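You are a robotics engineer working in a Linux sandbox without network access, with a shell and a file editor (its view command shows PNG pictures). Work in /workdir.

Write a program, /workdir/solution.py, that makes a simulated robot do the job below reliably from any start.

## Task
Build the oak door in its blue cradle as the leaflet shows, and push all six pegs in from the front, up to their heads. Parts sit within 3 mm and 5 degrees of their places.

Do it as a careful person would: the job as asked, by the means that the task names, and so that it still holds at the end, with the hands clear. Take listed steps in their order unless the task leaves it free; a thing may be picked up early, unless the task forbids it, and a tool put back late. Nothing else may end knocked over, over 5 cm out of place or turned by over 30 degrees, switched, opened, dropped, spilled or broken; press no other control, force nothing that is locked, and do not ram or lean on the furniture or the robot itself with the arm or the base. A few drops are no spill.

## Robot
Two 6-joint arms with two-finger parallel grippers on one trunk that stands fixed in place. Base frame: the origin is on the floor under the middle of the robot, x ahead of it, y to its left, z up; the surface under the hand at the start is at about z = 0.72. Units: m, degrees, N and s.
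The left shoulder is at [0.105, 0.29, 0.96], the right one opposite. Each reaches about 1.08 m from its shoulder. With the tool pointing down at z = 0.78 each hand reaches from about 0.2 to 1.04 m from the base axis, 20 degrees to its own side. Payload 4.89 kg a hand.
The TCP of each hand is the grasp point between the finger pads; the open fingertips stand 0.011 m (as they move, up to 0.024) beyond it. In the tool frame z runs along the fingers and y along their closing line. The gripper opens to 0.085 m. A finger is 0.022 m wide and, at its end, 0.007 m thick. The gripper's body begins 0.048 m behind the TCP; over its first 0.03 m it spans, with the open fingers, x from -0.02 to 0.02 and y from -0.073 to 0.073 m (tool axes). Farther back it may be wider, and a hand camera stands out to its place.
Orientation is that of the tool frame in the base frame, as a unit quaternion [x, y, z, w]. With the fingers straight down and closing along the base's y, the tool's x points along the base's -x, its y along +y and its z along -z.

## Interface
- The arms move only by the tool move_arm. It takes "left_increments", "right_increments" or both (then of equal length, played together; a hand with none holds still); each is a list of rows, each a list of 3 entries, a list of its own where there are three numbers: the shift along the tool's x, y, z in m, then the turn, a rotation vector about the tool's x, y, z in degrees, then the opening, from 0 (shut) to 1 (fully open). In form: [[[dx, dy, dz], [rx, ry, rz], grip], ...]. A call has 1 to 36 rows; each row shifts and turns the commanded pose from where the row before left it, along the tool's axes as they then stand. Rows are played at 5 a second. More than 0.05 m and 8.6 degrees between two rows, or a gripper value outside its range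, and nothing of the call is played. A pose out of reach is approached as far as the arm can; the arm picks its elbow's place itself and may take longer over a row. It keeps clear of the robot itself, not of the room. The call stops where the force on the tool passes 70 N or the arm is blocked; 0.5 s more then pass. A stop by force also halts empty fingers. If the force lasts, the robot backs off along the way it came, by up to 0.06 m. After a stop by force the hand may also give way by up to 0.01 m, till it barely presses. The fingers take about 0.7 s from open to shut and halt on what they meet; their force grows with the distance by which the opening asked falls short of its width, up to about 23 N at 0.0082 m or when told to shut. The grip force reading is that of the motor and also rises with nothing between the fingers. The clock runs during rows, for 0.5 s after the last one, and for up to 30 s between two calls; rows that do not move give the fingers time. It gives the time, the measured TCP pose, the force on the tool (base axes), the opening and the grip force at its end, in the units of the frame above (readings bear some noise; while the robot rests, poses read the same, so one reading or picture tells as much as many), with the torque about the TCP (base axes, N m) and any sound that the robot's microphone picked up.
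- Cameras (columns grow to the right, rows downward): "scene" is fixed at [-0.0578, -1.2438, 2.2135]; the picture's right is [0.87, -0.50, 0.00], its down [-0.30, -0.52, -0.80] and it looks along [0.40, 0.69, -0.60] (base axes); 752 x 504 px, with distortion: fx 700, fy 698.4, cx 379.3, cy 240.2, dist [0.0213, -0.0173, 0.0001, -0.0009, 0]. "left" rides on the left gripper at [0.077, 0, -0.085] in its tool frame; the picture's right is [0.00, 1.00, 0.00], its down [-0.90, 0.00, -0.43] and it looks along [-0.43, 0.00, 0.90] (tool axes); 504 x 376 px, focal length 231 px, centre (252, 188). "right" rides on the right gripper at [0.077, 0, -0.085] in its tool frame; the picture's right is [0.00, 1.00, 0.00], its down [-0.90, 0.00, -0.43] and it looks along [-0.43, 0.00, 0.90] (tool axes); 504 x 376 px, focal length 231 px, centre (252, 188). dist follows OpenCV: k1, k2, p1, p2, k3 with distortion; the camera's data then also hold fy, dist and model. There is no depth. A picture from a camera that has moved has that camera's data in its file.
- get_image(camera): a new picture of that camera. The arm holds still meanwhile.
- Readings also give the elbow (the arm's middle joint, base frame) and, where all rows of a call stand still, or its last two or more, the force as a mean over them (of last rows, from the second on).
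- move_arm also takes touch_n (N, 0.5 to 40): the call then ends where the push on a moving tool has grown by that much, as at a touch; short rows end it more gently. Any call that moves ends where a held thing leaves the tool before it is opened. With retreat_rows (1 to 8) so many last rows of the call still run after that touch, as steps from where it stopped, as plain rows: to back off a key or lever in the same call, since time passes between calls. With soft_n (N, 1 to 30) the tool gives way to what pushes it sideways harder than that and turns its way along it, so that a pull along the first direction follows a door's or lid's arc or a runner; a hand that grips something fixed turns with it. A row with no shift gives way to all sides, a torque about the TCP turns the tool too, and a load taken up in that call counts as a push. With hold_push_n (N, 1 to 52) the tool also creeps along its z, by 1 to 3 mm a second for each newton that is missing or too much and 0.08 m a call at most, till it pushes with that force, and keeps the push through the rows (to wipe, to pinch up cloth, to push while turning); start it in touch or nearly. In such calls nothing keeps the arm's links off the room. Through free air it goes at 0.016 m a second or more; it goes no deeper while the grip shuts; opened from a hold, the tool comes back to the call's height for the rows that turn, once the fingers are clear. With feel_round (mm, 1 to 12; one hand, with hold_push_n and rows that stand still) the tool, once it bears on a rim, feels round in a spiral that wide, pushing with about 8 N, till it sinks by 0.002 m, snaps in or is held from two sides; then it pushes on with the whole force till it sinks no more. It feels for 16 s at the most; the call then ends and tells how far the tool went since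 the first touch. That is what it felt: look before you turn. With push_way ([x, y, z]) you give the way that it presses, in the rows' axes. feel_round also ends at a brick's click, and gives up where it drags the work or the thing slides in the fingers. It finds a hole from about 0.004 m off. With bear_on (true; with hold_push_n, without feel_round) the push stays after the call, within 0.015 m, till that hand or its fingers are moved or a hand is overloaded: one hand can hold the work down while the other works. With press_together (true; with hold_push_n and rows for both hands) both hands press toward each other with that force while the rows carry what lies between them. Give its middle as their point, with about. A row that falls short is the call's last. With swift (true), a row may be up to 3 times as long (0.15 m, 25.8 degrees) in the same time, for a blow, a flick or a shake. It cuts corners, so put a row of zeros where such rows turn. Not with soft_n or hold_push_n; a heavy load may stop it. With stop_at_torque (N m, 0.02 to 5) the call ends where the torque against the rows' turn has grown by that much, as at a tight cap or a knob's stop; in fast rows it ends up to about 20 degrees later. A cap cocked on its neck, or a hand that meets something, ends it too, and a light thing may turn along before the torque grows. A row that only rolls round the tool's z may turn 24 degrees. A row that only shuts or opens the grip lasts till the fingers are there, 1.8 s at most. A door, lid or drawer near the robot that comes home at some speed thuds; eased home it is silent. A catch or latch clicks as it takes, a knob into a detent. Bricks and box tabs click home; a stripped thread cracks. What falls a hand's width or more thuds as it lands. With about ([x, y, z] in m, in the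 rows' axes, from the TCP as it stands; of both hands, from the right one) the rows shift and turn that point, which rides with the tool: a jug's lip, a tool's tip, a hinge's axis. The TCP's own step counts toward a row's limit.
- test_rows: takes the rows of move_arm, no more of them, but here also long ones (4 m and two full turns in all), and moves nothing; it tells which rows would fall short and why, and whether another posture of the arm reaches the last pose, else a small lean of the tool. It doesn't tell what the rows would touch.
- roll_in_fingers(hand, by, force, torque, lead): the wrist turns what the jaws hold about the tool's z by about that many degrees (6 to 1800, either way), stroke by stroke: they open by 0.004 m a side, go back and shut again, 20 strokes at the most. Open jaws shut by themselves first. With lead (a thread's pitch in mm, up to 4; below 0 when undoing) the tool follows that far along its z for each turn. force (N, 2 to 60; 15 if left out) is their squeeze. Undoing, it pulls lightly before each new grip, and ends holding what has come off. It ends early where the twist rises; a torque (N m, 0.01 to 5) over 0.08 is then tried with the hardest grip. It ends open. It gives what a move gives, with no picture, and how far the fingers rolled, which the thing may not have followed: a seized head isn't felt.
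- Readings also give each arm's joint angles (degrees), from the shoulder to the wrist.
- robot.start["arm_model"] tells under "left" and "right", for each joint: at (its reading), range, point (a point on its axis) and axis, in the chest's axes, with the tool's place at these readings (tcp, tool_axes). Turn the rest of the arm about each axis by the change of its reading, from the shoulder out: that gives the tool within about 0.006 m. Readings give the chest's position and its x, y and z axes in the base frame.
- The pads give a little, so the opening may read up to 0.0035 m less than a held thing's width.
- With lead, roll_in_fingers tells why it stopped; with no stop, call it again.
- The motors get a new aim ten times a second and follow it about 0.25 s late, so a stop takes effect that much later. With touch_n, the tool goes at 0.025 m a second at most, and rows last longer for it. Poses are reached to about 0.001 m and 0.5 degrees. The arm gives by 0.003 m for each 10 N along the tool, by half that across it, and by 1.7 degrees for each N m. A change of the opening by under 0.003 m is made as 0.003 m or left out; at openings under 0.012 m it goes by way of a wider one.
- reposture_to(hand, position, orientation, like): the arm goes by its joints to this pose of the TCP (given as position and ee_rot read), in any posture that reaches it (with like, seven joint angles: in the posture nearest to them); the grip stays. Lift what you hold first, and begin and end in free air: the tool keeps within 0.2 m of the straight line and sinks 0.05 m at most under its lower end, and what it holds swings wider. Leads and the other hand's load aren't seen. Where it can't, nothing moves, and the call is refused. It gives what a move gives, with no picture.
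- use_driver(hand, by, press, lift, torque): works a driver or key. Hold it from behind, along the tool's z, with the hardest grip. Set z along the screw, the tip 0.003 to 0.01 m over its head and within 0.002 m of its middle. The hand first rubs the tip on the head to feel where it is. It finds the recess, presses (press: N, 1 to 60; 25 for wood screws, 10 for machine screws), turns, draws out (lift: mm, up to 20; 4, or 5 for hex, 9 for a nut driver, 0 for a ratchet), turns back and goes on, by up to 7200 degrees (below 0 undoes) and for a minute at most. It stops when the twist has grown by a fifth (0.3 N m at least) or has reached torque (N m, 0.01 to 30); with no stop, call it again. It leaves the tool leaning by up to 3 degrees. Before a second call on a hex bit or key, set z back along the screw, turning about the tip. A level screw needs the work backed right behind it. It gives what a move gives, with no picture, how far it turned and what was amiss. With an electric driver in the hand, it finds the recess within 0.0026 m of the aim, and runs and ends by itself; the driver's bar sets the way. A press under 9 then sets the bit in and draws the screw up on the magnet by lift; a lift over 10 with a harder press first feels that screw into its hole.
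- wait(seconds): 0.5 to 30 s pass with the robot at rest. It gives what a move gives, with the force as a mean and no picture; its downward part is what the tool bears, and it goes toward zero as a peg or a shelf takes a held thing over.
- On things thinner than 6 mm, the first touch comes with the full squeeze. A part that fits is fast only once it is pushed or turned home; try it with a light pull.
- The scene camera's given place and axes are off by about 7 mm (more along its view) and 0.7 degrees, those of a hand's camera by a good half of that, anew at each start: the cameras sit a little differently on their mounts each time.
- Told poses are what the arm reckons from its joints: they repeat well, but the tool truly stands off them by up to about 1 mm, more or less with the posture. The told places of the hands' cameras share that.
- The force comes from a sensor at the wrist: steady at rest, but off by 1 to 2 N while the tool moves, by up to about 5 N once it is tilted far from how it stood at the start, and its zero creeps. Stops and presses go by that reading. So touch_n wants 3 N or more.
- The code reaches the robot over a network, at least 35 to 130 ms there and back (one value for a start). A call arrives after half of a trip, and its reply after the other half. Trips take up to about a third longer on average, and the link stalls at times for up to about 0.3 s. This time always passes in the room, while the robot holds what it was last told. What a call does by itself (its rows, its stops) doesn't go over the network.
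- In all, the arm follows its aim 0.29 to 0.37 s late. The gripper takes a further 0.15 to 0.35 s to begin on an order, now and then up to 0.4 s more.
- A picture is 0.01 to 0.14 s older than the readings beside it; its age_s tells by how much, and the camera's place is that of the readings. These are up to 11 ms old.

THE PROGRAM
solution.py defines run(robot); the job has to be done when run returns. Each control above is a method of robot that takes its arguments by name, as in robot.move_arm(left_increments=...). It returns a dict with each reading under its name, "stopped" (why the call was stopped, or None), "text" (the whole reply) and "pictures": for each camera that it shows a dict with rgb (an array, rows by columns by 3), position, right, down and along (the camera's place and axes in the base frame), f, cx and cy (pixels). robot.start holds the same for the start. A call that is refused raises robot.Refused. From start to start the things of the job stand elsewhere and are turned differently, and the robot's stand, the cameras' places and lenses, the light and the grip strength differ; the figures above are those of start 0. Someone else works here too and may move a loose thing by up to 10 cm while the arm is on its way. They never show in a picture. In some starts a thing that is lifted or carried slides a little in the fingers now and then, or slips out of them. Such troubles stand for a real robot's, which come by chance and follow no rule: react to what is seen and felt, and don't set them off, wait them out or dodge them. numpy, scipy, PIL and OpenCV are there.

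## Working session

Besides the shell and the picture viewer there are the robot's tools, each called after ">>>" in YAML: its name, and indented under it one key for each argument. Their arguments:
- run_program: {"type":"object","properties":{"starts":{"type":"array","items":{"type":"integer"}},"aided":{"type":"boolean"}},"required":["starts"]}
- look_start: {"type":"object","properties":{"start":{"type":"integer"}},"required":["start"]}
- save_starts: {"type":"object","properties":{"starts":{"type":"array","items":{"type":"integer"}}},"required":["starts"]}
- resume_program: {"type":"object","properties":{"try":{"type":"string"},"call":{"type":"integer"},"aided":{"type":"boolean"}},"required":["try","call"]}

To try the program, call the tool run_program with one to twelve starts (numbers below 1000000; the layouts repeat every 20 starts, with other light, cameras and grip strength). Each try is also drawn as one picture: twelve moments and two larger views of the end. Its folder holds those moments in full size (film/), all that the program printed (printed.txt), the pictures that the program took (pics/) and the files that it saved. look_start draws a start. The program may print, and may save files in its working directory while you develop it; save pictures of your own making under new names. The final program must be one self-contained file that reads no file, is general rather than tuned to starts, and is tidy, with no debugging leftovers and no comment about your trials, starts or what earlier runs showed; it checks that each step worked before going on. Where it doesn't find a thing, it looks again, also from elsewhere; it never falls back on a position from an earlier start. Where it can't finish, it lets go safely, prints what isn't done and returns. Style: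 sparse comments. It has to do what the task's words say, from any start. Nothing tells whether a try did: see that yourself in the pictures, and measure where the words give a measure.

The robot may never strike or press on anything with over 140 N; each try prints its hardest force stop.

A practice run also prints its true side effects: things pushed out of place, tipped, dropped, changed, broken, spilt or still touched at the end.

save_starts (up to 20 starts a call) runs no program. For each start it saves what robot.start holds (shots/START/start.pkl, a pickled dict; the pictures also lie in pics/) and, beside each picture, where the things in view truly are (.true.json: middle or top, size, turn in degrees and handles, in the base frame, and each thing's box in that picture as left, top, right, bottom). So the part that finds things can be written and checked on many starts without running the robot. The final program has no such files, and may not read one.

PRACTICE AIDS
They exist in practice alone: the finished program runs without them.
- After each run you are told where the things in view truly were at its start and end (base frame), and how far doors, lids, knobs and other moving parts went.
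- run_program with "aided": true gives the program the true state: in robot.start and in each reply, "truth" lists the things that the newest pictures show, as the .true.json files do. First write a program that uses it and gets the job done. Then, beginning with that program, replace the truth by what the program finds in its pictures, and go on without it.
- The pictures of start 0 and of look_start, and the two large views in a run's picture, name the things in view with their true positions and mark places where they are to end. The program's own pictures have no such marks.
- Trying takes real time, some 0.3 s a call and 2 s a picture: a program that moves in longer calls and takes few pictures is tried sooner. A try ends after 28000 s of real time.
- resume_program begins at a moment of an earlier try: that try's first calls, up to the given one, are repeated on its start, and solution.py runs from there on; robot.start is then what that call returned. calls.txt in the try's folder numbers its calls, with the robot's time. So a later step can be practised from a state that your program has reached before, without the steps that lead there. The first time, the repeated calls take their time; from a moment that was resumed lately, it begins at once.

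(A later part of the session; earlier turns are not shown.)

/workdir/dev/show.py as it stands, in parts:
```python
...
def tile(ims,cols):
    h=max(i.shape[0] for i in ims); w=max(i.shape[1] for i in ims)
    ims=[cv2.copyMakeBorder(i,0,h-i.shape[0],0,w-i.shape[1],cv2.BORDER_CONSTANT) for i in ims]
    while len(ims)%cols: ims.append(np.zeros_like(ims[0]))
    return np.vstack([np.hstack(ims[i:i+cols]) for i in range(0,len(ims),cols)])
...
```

```bash
cd /workdir && cat src/b_arm.py && cat dev/fit.py
```

```text
# ---------------------------------------------------------------- arm model and path planning

UPPER, FORE, OFFSET, WRIST, TOOL = 425, 392, 134, 100, 242
LIMITS = np.array([[-165, 165], [-90, 107], [13, 158], [-60, 265], [20, 160], [-171, 171]])
OPEN = 85


def fingertip(width):
    """How far the fingertips stand beyond the TCP."""
    return np.sqrt(57.2 ** 2 - (width / 2 - 5.5) ** 2) - 32.9


@lru_cache(None)
def hand_balls(width):
    """The hand as spheres (x, y, z, radius) in the tool frame, and how many of them are the fingers'."""
    half, tip = width / 2, fingertip(width)
    balls = []
    for s in SIDES:
        balls += [(x, s * (half + 3.6), tip - z, 3.7) for x in (-7.5, 0, 7.5) for z in np.linspace(3.5, 35, 6)]
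        balls += [(x, s * (half + 9), tip - z, 4.5) for x in (-4, 4) for z in np.linspace(10, 35, 4)]
        balls += [(x, s * (half + y), tip - 44, 8) for x in (-11.5, 0, 11.5) for y in (9, 18, 27)]
        for t in np.linspace(0, 1, 5):
            outer = s * ((half + 23) * (1 - t) + (54 + 0.11 * width) * t)
            balls += [(x, outer, tip - 46 - 45 * t, 9) for x in (-10, 0, 10)]
    fingers = len(balls)
    balls += [(x, y, -58, 10) for x in (-10, 0, 10) for y in (-16, 0, 16)]
    balls += [(0, y, -78, 21) for y in (-22, 0, 22)]
    balls += [(27 * np.cos(a), 27 * np.sin(a), -105, 11) for a in np.arange(12) * np.pi / 6]
    balls += [(0, 0, -z, 41) for z in (128, 150, 175, 200)]
    balls += [(83, 0, -97, 22), (58, 0, -112, 10), (44, 0, -118, 10)]
    balls += [(-43, y, -z, 15) for y in (-10, 10) for z in (91, 110)]
    return np.array(balls, float), fingers


class Chain:
    """Kinematics of one arm; the right one is the left one's mirror image."""

    def __init__(self, side, base):
        self.mirror = np.array([1, 1 if side == "left" else -1, 1])
        self.base = np.asarray(base)

    def joints(self, T):
        """The joint angles for a tool pose, or None beyond the arm's reach or limits."""
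        x, z = T[:3, 0] * self.mirror, T[:3, 2] * self.mirror
        w = (T[:3, 3] - self.base) * self.mirror - TOOL * z
        if np.hypot(*w[:2]) < 2 * OFFSET:
            return None
        heading = np.arctan2(w[1], w[0]) + np.arcsin(OFFSET / np.hypot(*w[:2]))
        h = np.array([np.cos(heading), np.sin(heading), 0])
        n = np.cross(h, Z)
        a = np.cross(n, z)
        a /= norm(a) + 1e-12
        u, v = (w - WRIST * a) @ h, (w - WRIST * a) @ Z
        bend = (u * u + v * v - UPPER ** 2 - FORE ** 2) / (2 * UPPER * FORE)
        if abs(bend) > 1:
            return None
        elbow = np.arccos(bend)
        lift = np.arctan2(u, v) - np.arctan2(FORE * np.sin(elbow), UPPER + FORE * bend)
        q = np.degrees([-heading, lift, elbow, lift + elbow + np.arctan2(a[2], a @ h),
                        np.arccos(np.clip(n @ z, -1, 1)), np.arctan2(np.cross(a, x) @ z, -a @ x)])
        return q if ((q > LIMITS[:, 0]) & (q < LIMITS[:, 1])).all() else None

    def forward(self, qs):
        """Tool poses for rows of joint angles, with the centres and radii of spheres round the links."""
        q = np.radians(np.atleast_2d(qs)).T[..., None]
        sin, cos = np.sin, np.cos
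        h = cos(q[0]) * X - sin(q[0]) * Y
        n = np.cross(h, Z)
        elbow = UPPER * (sin(q[1]) * h + cos(q[1]) * Z)
        wrist = elbow + FORE * (sin(q[1] + q[2]) * h + cos(q[1] + q[2]) * Z)
        a = cos(q[3] - q[1] - q[2]) * h + sin(q[3] - q[1] - q[2]) * Z
        z = cos(q[4]) * n + sin(q[4]) * np.cross(a, n)
        x = sin(q[5]) * np.cross(z, a) - cos(q[5]) * a
        knee = wrist + OFFSET * n
        centre = knee + WRIST * a
        links = [(138 * n + t * elbow, 70) for t in np.linspace(0.2, 1, 7)]
        links += [(elbow + t * (wrist - elbow), 55) for t in np.linspace(0, 1, 9)]
        links += [(wrist - 30 * n, 52), (wrist + 50 * n, 48), (knee, 50), (knee - 30 * a, 48), (knee + 50 * a, 46),
                  (centre, 50), (centre - 25 * z, 48)]
        T = np.tile(np.eye(4), (len(h), 1, 1))
        T[:, :3, 0], T[:, :3, 2] = x * self.mirror, z * self.mirror
        T[:, :3, 1] = np.cross(T[:, :3, 2], T[:, :3, 0])
        T[:, :3, 3] = (centre + TOOL * z) * self.mirror + self.base
        return T, np.stack([p for p, _ in links], 1) * self.mirror + self.base, np.array([r for _, r in links])

    def balls(self, qs, tool_balls):
        T, links, radii = self.forward(qs)
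        carried = tool_balls[:, :3] @ T[:, :3, :3].transpose(0, 2, 1) + T[:, None, :3, 3]
        return np.concatenate([carried, links], 1).reshape(-1, 3), np.tile(np.r_[tool_balls[:, 3], radii], len(T))


def clearance(centres, radii, bodies):
    """The least distance from some spheres to some bodies."""
    least = np.inf
    for body in bodies:
        local = apply(inv(body.pose), centres)
        for lo, hi in body.shape.bounds:
            out = np.maximum(lo - local, local - hi)
            distance = np.sqrt((out.clip(0) ** 2).sum(1)) + out.max(1).clip(None, 0)
            least = min(least, (distance - radii).min())
    return least


def joint_line(a, b, step):
    return np.linspace(a, b, int(np.ceil(abs((b - a) * (1, 1, 1, 0.5, 0.4, 0.25)).max() / step)) + 1)


def find_path(chain, start, goal, room):
    """Joint waypoints to the goal, over and around what is in the way; room(qs) is their clearance."""
    needed = min(12, room([start]) - 1, room([goal]) - 1)

    def detours(q):
        T = chain.forward(q)[0][0]
        home = (chain.base - T[:3, 3]) * (1, 1, 0)
        ways = (home / norm(home), -X)
        found = [chain.joints(shift(up * Z + back * way) @ T)
                 for up in (0, 50, 110, 180, 260) for back in (0, 60, 140, 240) for way in ways[:1 + bool(back)]]
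        return [q] + [v for v in found[1:] if v is not None and room([v]) >= 12]

    @lru_cache(None)
    def free(i, j):
        line = joint_line(nodes[i], nodes[j], 0.8)
        return room(line[::5]) >= needed and room(line) >= needed

    nodes = [start, goal]
    if free(0, 1):
        return nodes
    first = detours(start)
    nodes = first + detours(goal)
    routes = [(0, i, j, len(first)) for i in range(len(first)) for j in range(len(first), len(nodes))]
    routes.sort(key=lambda r: sum(len(joint_line(nodes[i], nodes[j], 0.5)) for i, j in zip(r, r[1:])))
    for a, b, c, d in routes:
        if free(a, b) and free(c, d) and free(b, c):
            return [nodes[i] for i in dict.fromkeys((a, b, c, d))]
    return None
import numpy as np, cv2, itertools, pickle
from scipy.spatial import ConvexHull
from scipy.spatial.transform import Rotation as Rot
from scipy.ndimage import map_coordinates, gaussian_filter1d

def pose(p=(0,0,0),R=None):
    T=np.eye(4); T[:3,3]=p
    if R is not None: T[:3,:3]=R
    return T
def twist(v): return pose(np.array(v[:3])/1000,Rot.from_rotvec(v[3:6],degrees=True).as_matrix())
def apply(T,P): return P@T[:3,:3].T+T[:3,3]
def box(x,y,z,c=0):
    lo,hi=np.sort([x,y,z],axis=1).T; mid,half=(lo+hi)/2,(hi-lo)/2
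    S=np.array(list(itertools.product((-1,1),repeat=3)))
    if not c: return mid+S*half
    return np.vstack([mid+S*(half-c*(1-e)) for e in np.eye(3)])
def pm(a): return (-a,a)

class Shape:
    def __init__(s,solids,rings=(),step=8):
        s.V=s.verts(solids,rings); s.planes=[]; edges=[]; n=0
        for v in solids:
            h=ConvexHull(v); eq=h.equations
            s.planes.append(np.unique(np.round(eq*[1,1,1,1e-3],7),axis=0))
            for a,nb in enumerate(h.neighbors):
                for k,b in enumerate(nb):
                    if a<b and eq[a,:3]@eq[b,:3]<0.95: edges.append(n+np.delete(h.simplices[a],k))
            n+=len(v)
        m=max(map(len,s.planes))
        s.planes=np.array([np.vstack([p]+[p[:1]]*(m-len(p))) for p in s.planes])
        rows=[]
        for i,j in edges:
            l=np.linalg.norm(s.V[i]-s.V[j])*1000
            k=max(1,int(round(l/step)))
            if l>3.9: rows+=[(i,j,(a+.5)/k,l/k/1000) for a in range(k)]
        s.set(rows)
        e1=np.cross(s.T,[.53,.31,.79]); e1/=np.linalg.norm(e1,axis=1)[:,None]; e2=np.cross(s.T,e1)
        cnt=sum(s.inside(s.P+3e-4*(np.cos(a)*e1+np.sin(a)*e2)) for a in np.arange(24)*np.pi/12+.05)
        _,first=np.unique(np.round(s.P,4),axis=0,return_index=True)
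        rows=[rows[i] for i in sorted(first) if cnt[i]<23 and abs(cnt[i]-12)>1]
        for r in rings:
            k=len(r)
            rows+=[(n+a,n+(a+1)%k,.5,np.linalg.norm(r[0]-r[1])/2000) for a in range(k)]; n+=k
        s.set(rows)
    @staticmethod
    def verts(solids,rings=()): return np.vstack(list(solids)+list(rings))/1000
    def set(s,rows):
        r=np.array(rows); s.i=r[:,0].astype(int); s.j=r[:,1].astype(int); s.t=r[:,2:3]; s.L=r[:,3]
        s.P=s.points(s.V); s.T=s.V[s.j]-s.V[s.i]; s.T/=np.linalg.norm(s.T,axis=1)[:,None]
    def points(s,V): return V[s.i]*(1-s.t)+V[s.j]*s.t
    def inside(s,P):
        return ((np.einsum('spk,nk->nsp',s.planes[...,:3],P)+s.planes[...,3]).max(2)<1e-6).any(1).astype(int)
    def hides(s,eye,P,slack=1e-4):
        a=s.planes[...,:3]@eye+s.planes[...,3]+slack
        d=np.einsum('spk,nk->nsp',s.planes[...,:3],P-eye)
        t=-a/np.where(np.abs(d)<1e-12,1e-12,d)
        t0=np.where(d<=-1e-12,t,0).max(2); t1=np.where(d>-1e-12,t,1).min(2)
        return (np.maximum(t0,0)<np.minimum(t1,1)).any(1)
def ring(x,y,z,r,n=10):
    a=np.arange(n)*2*np.pi/n; r=r/np.cos(np.pi/n)
    return np.c_[np.full(n,x),y+r*np.cos(a),z+r*np.sin(a)]

class View:
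    def __init__(s,sh):
        p=sh['pic']; s.rgb=p['rgb']; s.im=p['rgb'].astype(np.float32); s.f=p['f']; s.c=np.array([p['cx'],p['cy']])-.5
        U,_,Vt=np.linalg.svd(np.c_[p['right'],p['down'],p['along']])
        s.T0=pose(p['position'],U@Vt); s.side=sh['side']; s.w=sh['w']
        s.tool=s.T0@np.linalg.inv(MOUNT)
    def project(s,P,T):
        q=(P-T[:3,3])@T[:3,:3]
        return q[:,:2]/np.maximum(q[:,2:],1e-3)*s.f+s.c
a_=np.radians(25.6)
MOUNT=pose([0.077,0,-0.085],np.c_[[0,1,0],[-np.cos(a_),0,-np.sin(a_)],[-np.sin(a_),0,np.cos(a_)]])
_h={}
def hand(w):
    w=round(w*1000)
    if w not in _h:
        h=w/2; tip=13+13*np.sqrt(1-min(1,w/85.5)**2)
        _h[w]=Shape([box(pm(12),(s*(h-1),s*(h+16)),(-30,tip)) for s in (-1,1)]+[box(pm(20),(s*(h+2),s*75),(-60,tip-36)) for s in (-1,1)]+[box(pm(38),pm(45),(-150,-58))])
    return _h[w]
def visible(view,T,shape,M,others):
    P=apply(M,shape.P); uv=view.project(P,T); h,w=view.im.shape[:2]
    ok=(uv[:,0]>6)&(uv[:,0]<w-7)&(uv[:,1]>6)&(uv[:,1]<h-7)&((P-T[:3,3])@T[:3,2]>.02)
    for sh,N in [(shape,M)]+others:
        I=np.linalg.inv(N); k=np.flatnonzero(ok)
        if len(k): ok[k]=~sh.hides(apply(I,T[:3,3]),apply(I,P[k]))
    return np.flatnonzero(ok)
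def search(view,T,P,D,reach):
    a,b=view.project(P-D/2,T),view.project(P+D/2,T); uv=view.project(P,T)
    t=b-a; ln=np.linalg.norm(t,axis=1); n=np.c_[-t[:,1],t[:,0]]/np.maximum(ln,1e-6)[:,None]
    o=np.arange(-reach*2-2,reach*2+2.01,.25)
    g=uv[:,None,None]+t[:,None,None]*np.linspace(-.4,.4,7)[:,None,None]+n[:,None,None]*o[:,None]
    g=g.astype(np.float32).reshape(-1,len(o),2)
    prof=cv2.remap(view.im,g,None,cv2.INTER_CUBIC,borderMode=cv2.BORDER_REPLICATE).reshape(len(P),7,len(o),3).mean(1)
    G=np.linalg.norm(gaussian_filter1d(prof,2,axis=1,order=1,mode='nearest'),axis=2)*4
    peak=np.zeros(G.shape,bool); peak[:,1:-1]=(G[:,1:-1]>G[:,:-2])&(G[:,1:-1]>=G[:,2:])
    sc=np.where(peak,G*np.exp(-.5*(o/reach)**2),0); k=sc.argmax(1).clip(1,len(o)-2); r=np.arange(len(P))
    l,m,h=G[r,k-1],G[r,k],G[r,k+1]
    off=o[k]+.25*np.clip((l-h)/np.minimum(2*(l-2*m+h),-1e-6),-.5,.5)
    wt=np.clip((m-4)/25,0,1)*np.clip((ln-1)/6,0,1)*(sc[r,k]>0)
    return uv+n*off[:,None],n,wt
def draw(view,T,items,sc=3,crop=None):
    im=cv2.resize(view.rgb[:,:,::-1],None,fx=sc,fy=sc,interpolation=cv2.INTER_CUBIC)
    H=[(hand(view.w),view.tool)]
    for k,(sh,M) in enumerate(items):
        i=visible(view,T,sh,M,items[:k]+items[k+1:]+H)
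        D=sh.T[i]*sh.L[i,None]*.3
        a,b=[(view.project(apply(M,sh.P[i]+q*D),T)+.5)*sc-.5 for q in (-1,1)]
        for p,q in zip(a,b): cv2.line(im,tuple((p*16).astype(int)),tuple((q*16).astype(int)),(0,255,0),1,cv2.LINE_AA,4)
    if crop: im=im[crop[1]*sc:crop[3]*sc,crop[0]*sc:crop[2]*sc]
    return cv2.rotate(im,cv2.ROTATE_180)

def bundle(views,par,sig,scene,reaches=(6,4,3,2,1.5,1,1,.8,.8),use=None,verbose=True):
    """scene(par)-> list of (name,(solids,rings),pose or fn(view)); camera params '<side>0..5', per view '<name>.0..5'"""
    par=dict(par); keys=list(sig); p0=np.array([par[k] for k in keys]); S=np.array([sig[k] for k in keys])
    def cam(par,nm,v):
        return v.tool@twist([par.get(f'{nm}.{i}',0) for i in range(6)])@MOUNT@twist([par[f'{v.side}{i}'] for i in range(6)])
    def place(M,par,nm,v):
        return v.tool@twist([par.get(f'{nm}.{i}',0) for i in range(6)])@M[1] if isinstance(M,tuple) else M
    for reach in reaches:
        sc=scene(par); shapes=[Shape(*g) for _,g,_ in sc]; obs=[]
        for nm,v in views.items():
            T=cam(par,nm,v); items=[(sh,place(M,par,nm,v)) for sh,(_,_,M) in zip(shapes,sc)]
            for k,(sh,M) in enumerate(items):
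                if use and not use(nm,sc[k][0]): continue
                i=visible(v,T,sh,M,items[:k]+items[k+1:]+([] if sc[k][0].startswith('fing') else [(hand(v.w),v.tool)]))
                if not len(i): continue
                uv,n,w=search(v,T,apply(M,sh.P[i]),(sh.T[i]*sh.L[i,None])@M[:3,:3].T,reach)
                obs.append((nm,v,k,i,uv,n,w))
        def res(par):
            sc=scene(par); Ps=[sh.points(Shape.verts(*g)) for sh,(_,g,_) in zip(shapes,sc)]; C={nm:cam(par,nm,v) for nm,v in views.items()}
            return np.concatenate([((v.project(apply(place(sc[k][2],par,nm,v),Ps[k][i]),C[nm])-uv)*n).sum(1) for nm,v,k,i,uv,n,w in obs])
        W=np.concatenate([o[-1] for o in obs]); r0=res(par)
        J=np.array([(res({**par,k:par[k]+.01})-r0)/.01 for k in keys]).T
        x=np.array([par[k] for k in keys]); d=np.zeros(len(keys))
        for _ in range(8):
            r=r0+J@d; w=W/(1+(r/(.45*reach))**2)**2/.5**2
            Hh=J.T@(J*w[:,None])+np.diag(1/S**2)
            d=np.linalg.solve(Hh,-J.T@(w*r0)-(x-p0)/S**2)
        par.update(zip(keys,x+d))
    sd=np.sqrt(np.diag(np.linalg.inv(Hh)))
    if verbose:
        print('n',len(r),'med',np.median(np.abs(r[W>.5])).round(3))
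        print('  '.join(f'{k}={par[k]:.2f}({s:.2f})' for k,s in zip(keys,sd) if '.' not in k))
    sc=scene(par); shapes=[Shape(*g) for _,g,_ in sc]
    return par,(lambda nm,**kw: draw(views[nm],cam(par,nm,views[nm]),[(sh,place(M,par,nm,views[nm])) for sh,(_,_,M) in zip(shapes,sc)],**kw))
```

View /workdir/start0/pics/000_scene.png

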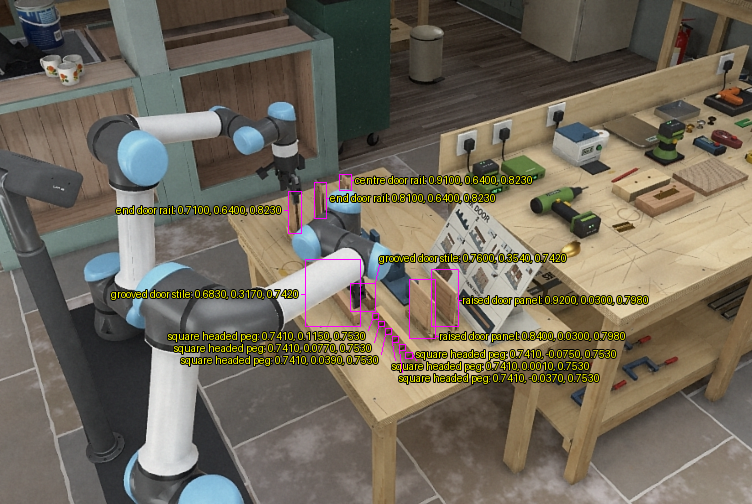

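```bash
cd /workdir && cat dev/base1.py && cat dev/feas.py && cat dev/m4.py && cat dev/show.py && python3 -c "
import json
t=json.load(open('shots/0/pics/000_scene.true.json'))
print(json.dumps(t)[:2500])
import pickle
s=pickle.load(open('shots/0/start.pkl','rb'))
print(s.keys())
print({k:(v if k!='rgb' else None) for k,v in s['pictures']['left'].items()})
print(s['arm_model']['left'])
"; ls shots/0/pics
```

```text
import numpy as np, cv2, pickle
from scipy.spatial.transform import Rotation as Rot

DOWN = np.array([[-1.,0,0],[0,1,0],[0,0,-1]])
CAM_P = np.array([0.077,0,-0.085])
def rz(a): return Rot.from_euler('z',a,degrees=True).as_matrix()
def ry(a): return Rot.from_euler('y',a,degrees=True).as_matrix()
def rx(a): return Rot.from_euler('x',a,degrees=True).as_matrix()
def tool(yaw=0,pitch=0,roll=0):
    return rz(yaw)@ry(-pitch)@DOWN@rz(roll)
def ik(side,p,R,flip=False):
    """returns q1,q2,q4,q5,q6,q7, stretch margin"""
    s=1 if side=='left' else -1
    M=np.diag([1,s,1.])
    p=M@np.asarray(p,float); z=M@R[:,2]; x=M@R[:,0]
    W=p-0.242*z-[0.06,0.42,0.96]
    r=np.hypot(W[0],W[1])
    psi=np.arctan2(W[1],W[0])+np.arcsin(0.134/r)
    h=np.array([np.cos(psi),np.sin(psi),0]); n=np.array([np.sin(psi),-np.cos(psi),0])
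    a=np.cross(n,z); sn=np.linalg.norm(a); a=a/sn
    if flip: a=-a
    u=W@h-0.1*(a@h); v=W[2]-0.1*a[2]
    d=np.hypot(u,v); margin=0.817-d
    c=np.clip((d*d-0.425**2-0.392**2)/(2*0.425*0.392),-1,1)
    q4=np.arccos(c)
    q2=np.arctan2(u,v)-np.arctan2(0.392*np.sin(q4),0.425+0.392*c)
    q5=q2+q4+np.arctan2(a[2],a@h)
    q6=np.arctan2(np.cross(n,z)@a,n@z)
    q7=np.arctan2(np.cross(-a,x)@(-z),(-a)@x)
    return np.degrees([-psi,q2,q4,q5,q6,q7]),margin
class Arm:
    def __init__(s, robot, side):
        s.robot=robot; s.side=side; s.take(robot.start); s.grip=min(1.0,s.width/0.085); s.cp=s.p; s.cR=s.R
    def take(s,r):
        s.last=r
        s.p=np.array(r[s.side+'_position']); s.R=Rot.from_quat(r[s.side+'_ee_rot']).as_matrix()
        s.f=np.array(r[s.side+'_contact_force']); s.width=r[s.side+'_gripper_width']
        s.q=r[s.side+'_joint angles']; s.t=np.array(r[s.side+'_wrist_torque'])
    def rows(s,p,R,grip,step=0.04,turn=7):
        rv=Rot.from_matrix(s.cR.T@R).as_rotvec(degrees=True)
        n=max(1,int(np.ceil(max(np.linalg.norm(p-s.cp)/step,np.linalg.norm(rv)/turn))))
        out=[];Rc=s.cR
        for i in range(n):
            out.append([list(map(float,Rc.T@(p-s.cp)/n)),list(map(float,rv/n)),float(grip)])
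            Rc=Rc@Rot.from_rotvec(rv/n,degrees=True).as_matrix()
        return out
    def go(s,p=None,R=None,grip=None,step=0.04,turn=7,still=0,track=True,**kw):
        p=s.cp if p is None else np.array(p,float); R=s.cR if R is None else R
        if grip is not None: s.grip=grip
        rows=s.rows(p,R,s.grip,step,turn)+[[[0,0,0],[0,0,0],float(s.grip)]]*still
        for i in range(0,len(rows),36):
            r=s.robot.move_arm(**{s.side+'_increments':rows[i:i+36]},**kw); s.take(r)
            if r['stopped']: break
        s.cp,s.cR=(p,R) if track and not r['stopped'] else (s.p,s.R)
        print(s.side[0],np.round(p,4),'err',np.round((s.p-p)*1000,1),np.round(Rot.from_matrix(s.R@R.T).as_rotvec(degrees=True),2),'f',s.f,'t',s.t,'w',s.width,r['stopped'] or '')
        return r
    def view(s,name,t,d,R,row=140):
        a=np.radians(25.5)+np.arctan((row-188)/231.4)
        c=np.array(t)-d*(R@[-np.sin(a),0,np.cos(a)])
        p=c-R@CAM_P
        q,m=ik(s.side,p,R)
        if m<0.005 or abs(q[5])>170: print('skip',name,q,m); return
        z=max(p[2],s.p[2],1.03)
        if np.linalg.norm(p-s.p)>0.05 or np.abs(R-s.R).max()>0.2:
            s.go([s.p[0],s.p[1],z]); s.go([p[0],p[1],z],R)
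        s.go(p,R,still=2); s.shot(name)
    def shot(s,name):
        r=s.robot.get_image(camera=s.side)
        pic=r['pictures'][s.side]
        SH[name]=dict(pic=pic,p=s.p,R=s.R,side=s.side,w=s.width)
        return pic
SH={}
exec(open('/workdir/src/a_shapes.py').read()+open('/workdir/src/b_arm.py').read())
import time
CH={'left':Chain('left',[60,420,960]),'right':Chain('right',[60,-420,960])}
for s,c in CH.items():
    q=np.array([-10,30,70,120,80,40.]); T=c.forward(q)[0][0]; print(c.joints(T))
def grasp(c,g,lean,flip,w,depth):
    z=apply(turn(c,lean),-Z); y=c*flip
    return frame(np.array(g)-z*(fingertip(w)-depth),np.cross(y,z),y,z)
def stretch(q): return 817-np.sqrt(UPPER**2+FORE**2+2*UPPER*FORE*np.cos(np.radians(q[2])))
LIMITS[2,0]=2
for off in [(0,0),(0,-100),(0,-200),(0,-500),(-50,-250),(-50,-150)]:
    C=shift(890+off[0],350+off[1],720); print('==',off)
    door=[Body(STILE,C@shift(0,0,72.5))]+[Body(CENTRE_RAIL,C@shift(0,y,160)) for y in JOINTS]
    for side in CH:
      for nm,poses in [('pickF',[shift(-50,-320,78.5),shift(-50,-320,78.5+25)]),('pickB',[shift(30,-320,78.5),shift(30,-320,78.5+25)]),('L',[shift(0,78.75,255+72.5+4)]),('R',[shift(0,-78.75,255+72.5+4)])]:
        row=[]
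        for kind,gz,w,dep in (('tongue',63,7.5,8),('field',40,14,11)):
          for lean in (0,15,25,35,45,55):
            G=grasp(X,(0,0,gz),lean*(-1 if (side=='left')==(C@poses[0])[1,3].__lt__(420 if side=='left' else -420) else 1)*(1 if side=='left' else 1),1,w,dep)
            best=-99
            for sg in(-1,1):
              for fl in(-1,1):
                G=grasp(X,(0,0,gz),lean*sg,fl,w,dep)
                qs=[CH[side].joints(C@P@G) for P in poses]
                if all(q is not None for q in qs): best=max(best,min(map(stretch,qs)))
            row.append('%3d'%best if best>-99 else '  -')
          row.append('|')
        print('  %-5s %-5s'%(side,nm),' '.join(row))
print('short of seat by (mm) / self clearance')
C=shift(890,350,720); door=[Body(CENTRE_RAIL,C@shift(0,y,160)) for y in JOINTS]
for kind,gz,w,dep in (('tongue',63,7.5,8),('field',40,14,11)):
  for lean in (0,15,25,35,45,55):
    r=[]
    for fl in(-1,1):
        G=grasp(X,(0,0,gz),lean,fl,w,dep); B,nf=hand_balls(round(w+16))
        selfc=clearance(apply(G,B[nf:,:3]),B[nf:,3],[Body(PANEL,np.eye(4))])
        for up in range(0,120,2):
            if clearance(apply(C@shift(0,78.75,159.5+up)@G,B[:,:3]),B[:,3],door)>3: break
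        r.append(('cam low' if G[2,0]<0 else 'cam up',up,round(selfc)))
    print(kind,lean,r)
import sys; sys.path.insert(0,'/workdir/dev')
from fit import *; from show import tile
S=pickle.load(open('/workdir/runs/004_start5/shots_b.pkl','rb'))
par=pickle.load(open('/tmp/par2.pkl','rb'))
out=[]
for side in ('left','right'):
    V=[View(s) for s in S.values() if s['side']==side]
    im=np.median([v.rgb for v in V],0).astype(np.uint8); v=V[0]
    T=MOUNT@twist([par[f'{side}{i}'] for i in range(6)])
    for sg in(-1,1):
        res=16; ys=np.arange(35,60,1/res)*sg; zs=np.arange(-35,18,1/res)
        Y,Z=np.meshgrid(ys,zs); P=np.c_[np.full(Y.size,11.),Y.ravel(),Z.ravel()]/1000
        o=cv2.remap(im[:,:,::-1],v.project(P,T).reshape(*Y.shape,2).astype(np.float32),None,cv2.INTER_CUBIC)
        o=(255*(o/255.)**.6).astype(np.uint8)
        for y in range(35,60,5): cv2.line(o,((y-35)*res,0),((y-35)*res,2000),(0,200,0)); cv2.putText(o,str(y),((y-35)*res+2,12),0,.4,(0,0,255))
        for z in range(-35,18,5): cv2.line(o,(0,(z+35)*res),(2000,(z+35)*res),(0,200,0)); cv2.putText(o,str(z),(2,(z+35)*res-2),0,.4,(0,0,255))
        out.append(o)
cv2.imwrite('/workdir/v/a.png',tile(out,4))
import sys,pickle,cv2,numpy as np
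def tile(ims,cols):
    h=max(i.shape[0] for i in ims); w=max(i.shape[1] for i in ims)
    ims=[cv2.copyMakeBorder(i,0,h-i.shape[0],0,w-i.shape[1],cv2.BORDER_CONSTANT) for i in ims]
    while len(ims)%cols: ims.append(np.zeros_like(ims[0]))
    return np.vstack([np.hstack(ims[i:i+cols]) for i in range(0,len(ims),cols)])
if __name__=='__main__':
    S=pickle.load(open(sys.argv[1],'rb')); out=sys.argv[2]; sc=float(sys.argv[3]); cols=int(sys.argv[4])
    ims=[]
    for a in sys.argv[5:]:
        n,*crop=a.split(':')
        im=S[n]['pic']['rgb'][:,:,::-1]
        x0,y0,x1,y1=map(int,crop[0].split(',')) if crop else (0,0,504,290)
        im=cv2.resize(im[y0:y1,x0:x1],None,fx=sc,fy=sc,interpolation=cv2.INTER_CUBIC)
        im=cv2.rotate(im,cv2.ROTATE_180).copy()
        cv2.putText(im,n,(5,20),0,0.7,(0,255,255),2); ims.append(im)
    cv2.imwrite(out,tile(ims,cols))
{"time_s": 0.0, "things": [{"name": "grooved door stile", "centre": [0.76, 0.354, 0.742], "size": [0.36, 0.022, 0.045], "yaw": -92.0, "tilt": 0, "foot_top_z": [0.72, 0.765], "box": [350, 283, 375, 311]}, {"name": "grooved door stile", "centre": [0.683, 0.317, 0.742], "size": [0.36, 0.022, 0.045], "yaw": -91.0, "tilt": 180, "foot_top_z": [0.72, 0.765], "box": [305, 259, 360, 326]}, {"name": "end door rail", "centre": [0.71, 0.64, 0.823], "size": [0.045, 0.022, 0.19], "yaw": -90.0, "tilt": 0, "foot_top_z": [0.728, 0.918], "box": [288, 191, 301, 233]}, {"name": "centre door rail", "centre": [0.91, 0.64, 0.823], "size": [0.045, 0.022, 0.19], "yaw": -90.0, "tilt": 0, "foot_top_z": [0.728, 0.918], "box": [339, 174, 351, 190]}, {"name": "end door rail", "centre": [0.81, 0.64, 0.823], "size": [0.045, 0.022, 0.19], "yaw": -90.0, "tilt": 0, "foot_top_z": [0.728, 0.918], "box": [314, 182, 326, 218]}, {"name": "raised door panel",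 "centre": [0.84, 0.03, 0.798], "size": [0.126, 0.014, 0.145], "yaw": -90.0, "tilt": 0, "foot_top_z": [0.726, 0.871], "box": [409, 279, 435, 338]}, {"name": "raised door panel", "centre": [0.92, 0.03, 0.798], "size": [0.126, 0.014, 0.145], "yaw": -90.0, "tilt": 0, "foot_top_z": [0.726, 0.871], "box": [431, 269, 458, 326]}, {"name": "square headed peg", "centre": [0.741, 0.115, 0.753], "size": [0.01, 0.039, 0.01], "yaw": -90.0, "tilt": 4, "foot_top_z": [0.746, 0.759], "box": [372, 313, 378, 319]}, {"name": "square headed peg", "centre": [0.741, 0.077, 0.753], "size": [0.01, 0.039, 0.01], "yaw": -90.0, "tilt": 4, "foot_top_z": [0.746, 0.759], "box": [378, 321, 384, 326]}, {"name": "square headed peg", "centre": [0.741, 0.039, 0.753], "size": [0.01, 0.039, 0.01], "yaw": -90.0, "tilt": 4, "foot_top_z": [0.746, 0.759], "box": [385, 328, 391, 334]}, {"name": "square headed peg", "centre": [0.741, 0.001, 0.753], "size": [0.01, 0.039, 0.01], "yaw": -90.0, "tilt": 4, "foot_top_z": [0.746, 0.759], "box": [392, 336, 398, 342]}, {"name": "square headed peg", "centre": [0.741, -0.037, 0.753], "size": [0.01, 0.039, 0.01], "yaw": -90.0, "tilt": 4, "foot_top_z": [0.746, 0.759], "box": [399, 344, 405, 350]}, {"name": "square headed peg", "centre": [0.741, -0.075, 0.753], "size": [0.01, 0.039, 0.01], "yaw": -90.0, "tilt": 4, "foot_top_z": [0.746, 0.759], "box": [405, 352, 412, 358]}]}
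dict_keys(['stopped', 'text', 'clock', 'left_position', 'left_ee_rot', 'left_contact_force', 'left_wrist_torque', 'left_gripper_width', 'left_grip_force', 'left_joint angles', 'left_elbow', 'right_position', 'right_ee_rot', 'right_contact_force', 'right_wrist_torque', 'right_gripper_width', 'right_grip_force', 'right_joint angles', 'right_elbow', 'chest position', 'chest axes', 'pictures', 'arm_model'])
{'position': array([0.556 , 0.477 , 1.1086]), 'right': array([-9.0e-04,  1.0e+00, -1.2e-03]), 'down': array([0.9021, 0.0013, 0.4315]), 'along': array([ 4.315e-01, -8.000e-04, -9.021e-01]), 'f': 231.4, 'cx': 252.0, 'cy': 188.0, 'age_s': 0.02, 'rgb': None}
{'at': [-19.14, 11.31, 0.0, 95.05, 106.33, 89.98, -19.13], 'range': [[-170.0, 170.0], [-95.0, 112.0], [0.0, 0.0], [2.0, 164.0], [-66.0, 273.0], [-170.0, 170.0], [-175.0, 175.0]], 'point': [[0.06, 0.42, 0.0], [0.1053, 0.2896, 0.0], [0.1053, 0.2896, 0.0], [0.141, 0.4407, 0.4168], [0.4964, 0.564, 0.3064], [0.538, 0.4441, 0.3064], [0.6324, 0.4768, 0.2063]], 'axis': [[0.0, 0.0, -1.0], [-0.3279, 0.9447, 0.0], [0.0, 0.0, 0.0], [-0.3279, 0.9447, 0.0], [0.3279, -0.9447, 0.0], [0.9447, 0.3279, -0.0005], [0.0003, 0.0005, 1.0]], 'slides': [False, False, False, False, False, False, False], 'tcp': [0.6324, 0.4767, 0.0643], 'tool_axes': [[-1.0, -0.0003, 0.0003], [-0.0003, 1.0, -0.0005], [-0.0003, -0.0005, -1.0]]}
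000_left.json
000_left.png
000_left.true.json
000_right.json
000_right.png
000_right.true.json
000_scene.json
000_scene.png
000_scene.true.json
```

```bash
cd /workdir && python3 -c "
import pickle
for f in ['runs/002_start0/shots_a.pkl','runs/004_start5/shots_b.pkl','runs/005_start5/shots_c.pkl']:
    d=pickle.load(open(f,'rb'))
    print(f,list(d))
"; ls runs/004_start5 runs/004_start5/pics | head -50; cat dev/m2.py
```

```text
runs/002_start0/shots_a.pkl ['leaf0', 'leaf1', 'leaf2', 'leafc0', 'leafc1', 'leafc2', 'leafc3', 'leafd', 'cr0', 'cr1', 'cr2', 'cr3', 'cr4']
runs/004_start5/shots_b.pkl ['rail_f', 'rail_t0', 'rail_t1', 'rail_t2', 'rail_s', 'rail_s1', 'rail_o', 'st0', 'st1', 'st2', 'st3', 'st4', 'cr0', 'cr1', 'cr2', 'cr3', 'cr4', 'cr5', 'cr6', 'crs0', 'crs1', 'crs2', 'pan_s', 'pan_f', 'pan_s2', 'peg_f', 'peg_t', 'peg_s']
runs/005_start5/shots_c.pkl ['own1', 'side1', 'own0.5', 'own0.27', 'own0.12', 'side0.12', 'own0', 'front1', 'front0.27', 'front0', 'far', 'far2']
runs/004_start5:
calls.txt
film
film.png
pics
printed.txt
shots_b.pkl
solution.py

runs/004_start5/pics:
000_left.json
000_left.png
000_right.json
000_right.png
000_scene.json
000_scene.png
006_left.json
006_left.png
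011_left.json
011_left.png
016_left.json
016_left.png
020_left.json
020_left.png
025_left.json
025_left.png
030_left.json
030_left.png
035_left.json
035_left.png
040_left.json
040_left.png
045_left.json
045_left.png
050_left.json
050_left.png
055_left.json
055_left.png
060_left.json
060_left.png
065_left.json
065_left.png
070_left.json
070_left.png
075_left.json
075_left.png
080_left.json
080_left.png
085_left.json
085_left.png
import sys; sys.path.insert(0,'/workdir/dev')
import fit
from fit import *; from show import tile
from kin import rz,rx,ry
from m1 import cradle,S
M=np.array([np.linalg.inv(pose(S[n]['p'],S[n]['R']))@View(S[n]).T0 for n in S])
print(np.round(np.median(M,0),5)[:3].T.ravel(),np.round(M.std(0)[:3,3],5))
def frustum(x0,y0,z0,x1,y1,z1): 
    return np.array([[a*x,b*y,z] for x,y,z in((x0,y0,z0),(x1,y1,z1)) for a in(-1,1) for b in(-1,1)])
def rail(p,both):
    g,b=p['rg'],p['rb']; w=22.5
    s=[box((g,11),pm(w),pm(b)),box((-11,-g),pm(w),pm(b)),box(pm(g),(-w+p['rd'],w-p['rd'] if both else w),pm(b))]
    r=[]
    for h in(-1,1):
        s.append(np.vstack([frustum(p['tx'],p['ty'],h*b,p['tx'],p['ty'],h*(95-p['tc'])),frustum(p['tx']-p['tcx'],p['ty']-p['tcy'],h*95,0,0,h*90)[:4]]))
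        r+=[ring(k*p['tx'],0,h*p['thz'],p['thr']) for k in(-1,1)]
    return s,r
def stile(p):
    g=p['sg']; fl=22.5-p['sd']; m=p['my']; e=p['pitch']
    s=[box((g,11),pm(180),pm(22.5)),box((-11,-g),pm(180),pm(22.5)),box(pm(g),pm(180),(-22.5,-10))]
    for k in(-1,1): s+=[box(pm(g),(k*m,k*(e-m)),(-10,fl)),box(pm(g),(k*(e+m),k*180),(-10,fl))]
    return s,[ring(k*11,y,p['hz'],p['hr']) for k in(-1,1) for y in(-p['hp'],0,p['hp'])]
def panel(p):
    s=[box(pm(p['nt']),pm(63),pm(72.5),p['nc']),box(pm(7),pm(p['fy']),pm(p['fz']),p['fc'])]
    return s,[]
def peg(p): return [box((-19.5,-19.5+p['gh']),pm(p['gw']),pm(p['gw']))],[]
def block(p): return [box(pm(p['bx']),pm(p['by']),(0,p['bz']))],[]
dims=dict(pw=45,pl=215,ph=12,pc=1,s0=58,s1=102,sw=29.7,sh=50,gap=11.6,wh=82,wc=3,ew=20,e0=181,e1=199,eh=67,ec=3,
  rg=4,rb=65,rd=9,tx=3.7,ty=14,tc=3,tcx=2,tcy=3,thz=80,thr=4.5,sg=4,sd=9,my=15,pitch=157.5,hp=157.5,hz=7,hr=3.5,nt=3.5,nc=2,fy=45,fz=54,fc=1.5,gh=15,gw=5,bx=12,by=115,bz=46)
objs={'cradle':(740,400,720,0,0,0),'r0':(560,690,823,0,0,0),'r1':(660,690,823,0,0,0),'r2':(760,690,823,0,0,0),'sa':(617,467,742.5,0,0,-1),'sb':(525,415,742.5,0,180,15),
 'n0':(690,80,798.5,0,0,0),'n1':(770,80,798.5,0,0,0),'blk':(600,70,720,0,0,0),**{f'g{i}':(591,-25+38*i,753,0,-4,0) for i in range(6)}}
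def P(p,o): return pose(np.array([p[f'{o}_{i}'] for i in range(3)])/1000,rz(p[o+'_5'])@ry(p[o+'_4'])@rx(p[o+'_3']))
def scene(p):
    g={'cradle':cradle(p),'r0':rail(p,0),'r2':rail(p,1),'sa':stile(p),'n0':panel(p),'blk':block(p)}
    g.update(r1=g['r0'],sb=g['sa'],n1=g['n0']); pg=peg(p)
    return [(o,g.get(o,pg),P(p,o)) for o in objs]
if __name__=='__main__':
    views={n:View(S[n]) for n in S if n not in('crs0','crs1','cr6')}
    par=dict(dims,**{f'{o}_{i}':v[i] for o,v in objs.items() for i in range(6)},**{f'right{i}':0 for i in range(6)})
    p1=pickle.load(open('/tmp/par1.pkl','rb')); par.update({f'left{i}':p1[f'left{i}'] for i in range(6)})
    sig={f'{s}{i}':(4 if i<3 else .5) for i in range(6) for s in('left','right')}
    par,dr=bundle(views,par,sig,scene,(8,6,4,3,2),use=lambda v,o:o in('cradle','sa','sb') or o[0]=='g')
    for n in views:
        for i in range(6): par[f'{n}.{i}']=0; sig[f'{n}.{i}']=.5 if i<3 else .1
    sig.update({f'{o}_{i}':.5 for o in objs for i in (0,1,5)}); sig.update({f'blk_{i}':5 for i in (0,1)})
    sig.update({f'{o}_{i}':1 for o in objs for i in (2,3,4) if o[0] in 'rng' })
    sig.update({k:2 for k in dims}); 
    par,dr=bundle(views,par,sig,scene,(3,2,1.5,1,1,.8,.8),verbose=False)
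    print('  '.join(f'{k}={par[k]:.2f}' for k in dims))
    for o in objs: print(o,np.round([par[f'{o}_{i}'] for i in range(6)],2))
    for s in('left','right'): print(s,np.round([par[f'{s}{i}'] for i in range(6)],2))
    print('view sd',np.array([[par[f'{n}.{i}'] for i in range(6)] for n in views]).std(0).round(2))
    cv2.imwrite('/workdir/v/a.png',tile([dr('rail_s1',sc=5,crop=(90,70,290,230)),dr('st3',sc=5,crop=(80,60,280,220)),dr('pan_f',sc=5,crop=(150,60,350,220)),dr('peg_s',sc=5,crop=(130,40,330,200))],2))
    pickle.dump(par,open('/tmp/par2.pkl','wb'))
```

```bash
cd /workdir && python3 dev/show.py runs/004_start5/shots_b.pkl v/a.png 1.3 3 rail_f rail_s1 rail_o st0 st3 cr0 cr3 pan_s pan_f peg_f peg_t peg_s; python3 - <<'E'
import cv2,numpy as np,sys
sys.path.insert(0,'dev')
from show import tile
ims=[]
for s in (0,1,3,4,5,13):
    for c in ('left','right'):
        im=cv2.imread(f'shots/{s}/pics/000_{c}.png'); im=cv2.rotate(im,cv2.ROTATE_180); cv2.putText(im,f'{s}{c}',(5,20),0,.7,(0,255,255),2); ims.append(im)
cv2.imwrite('v/b.png',tile(ims,4))
E
```

```text
(no output)
```

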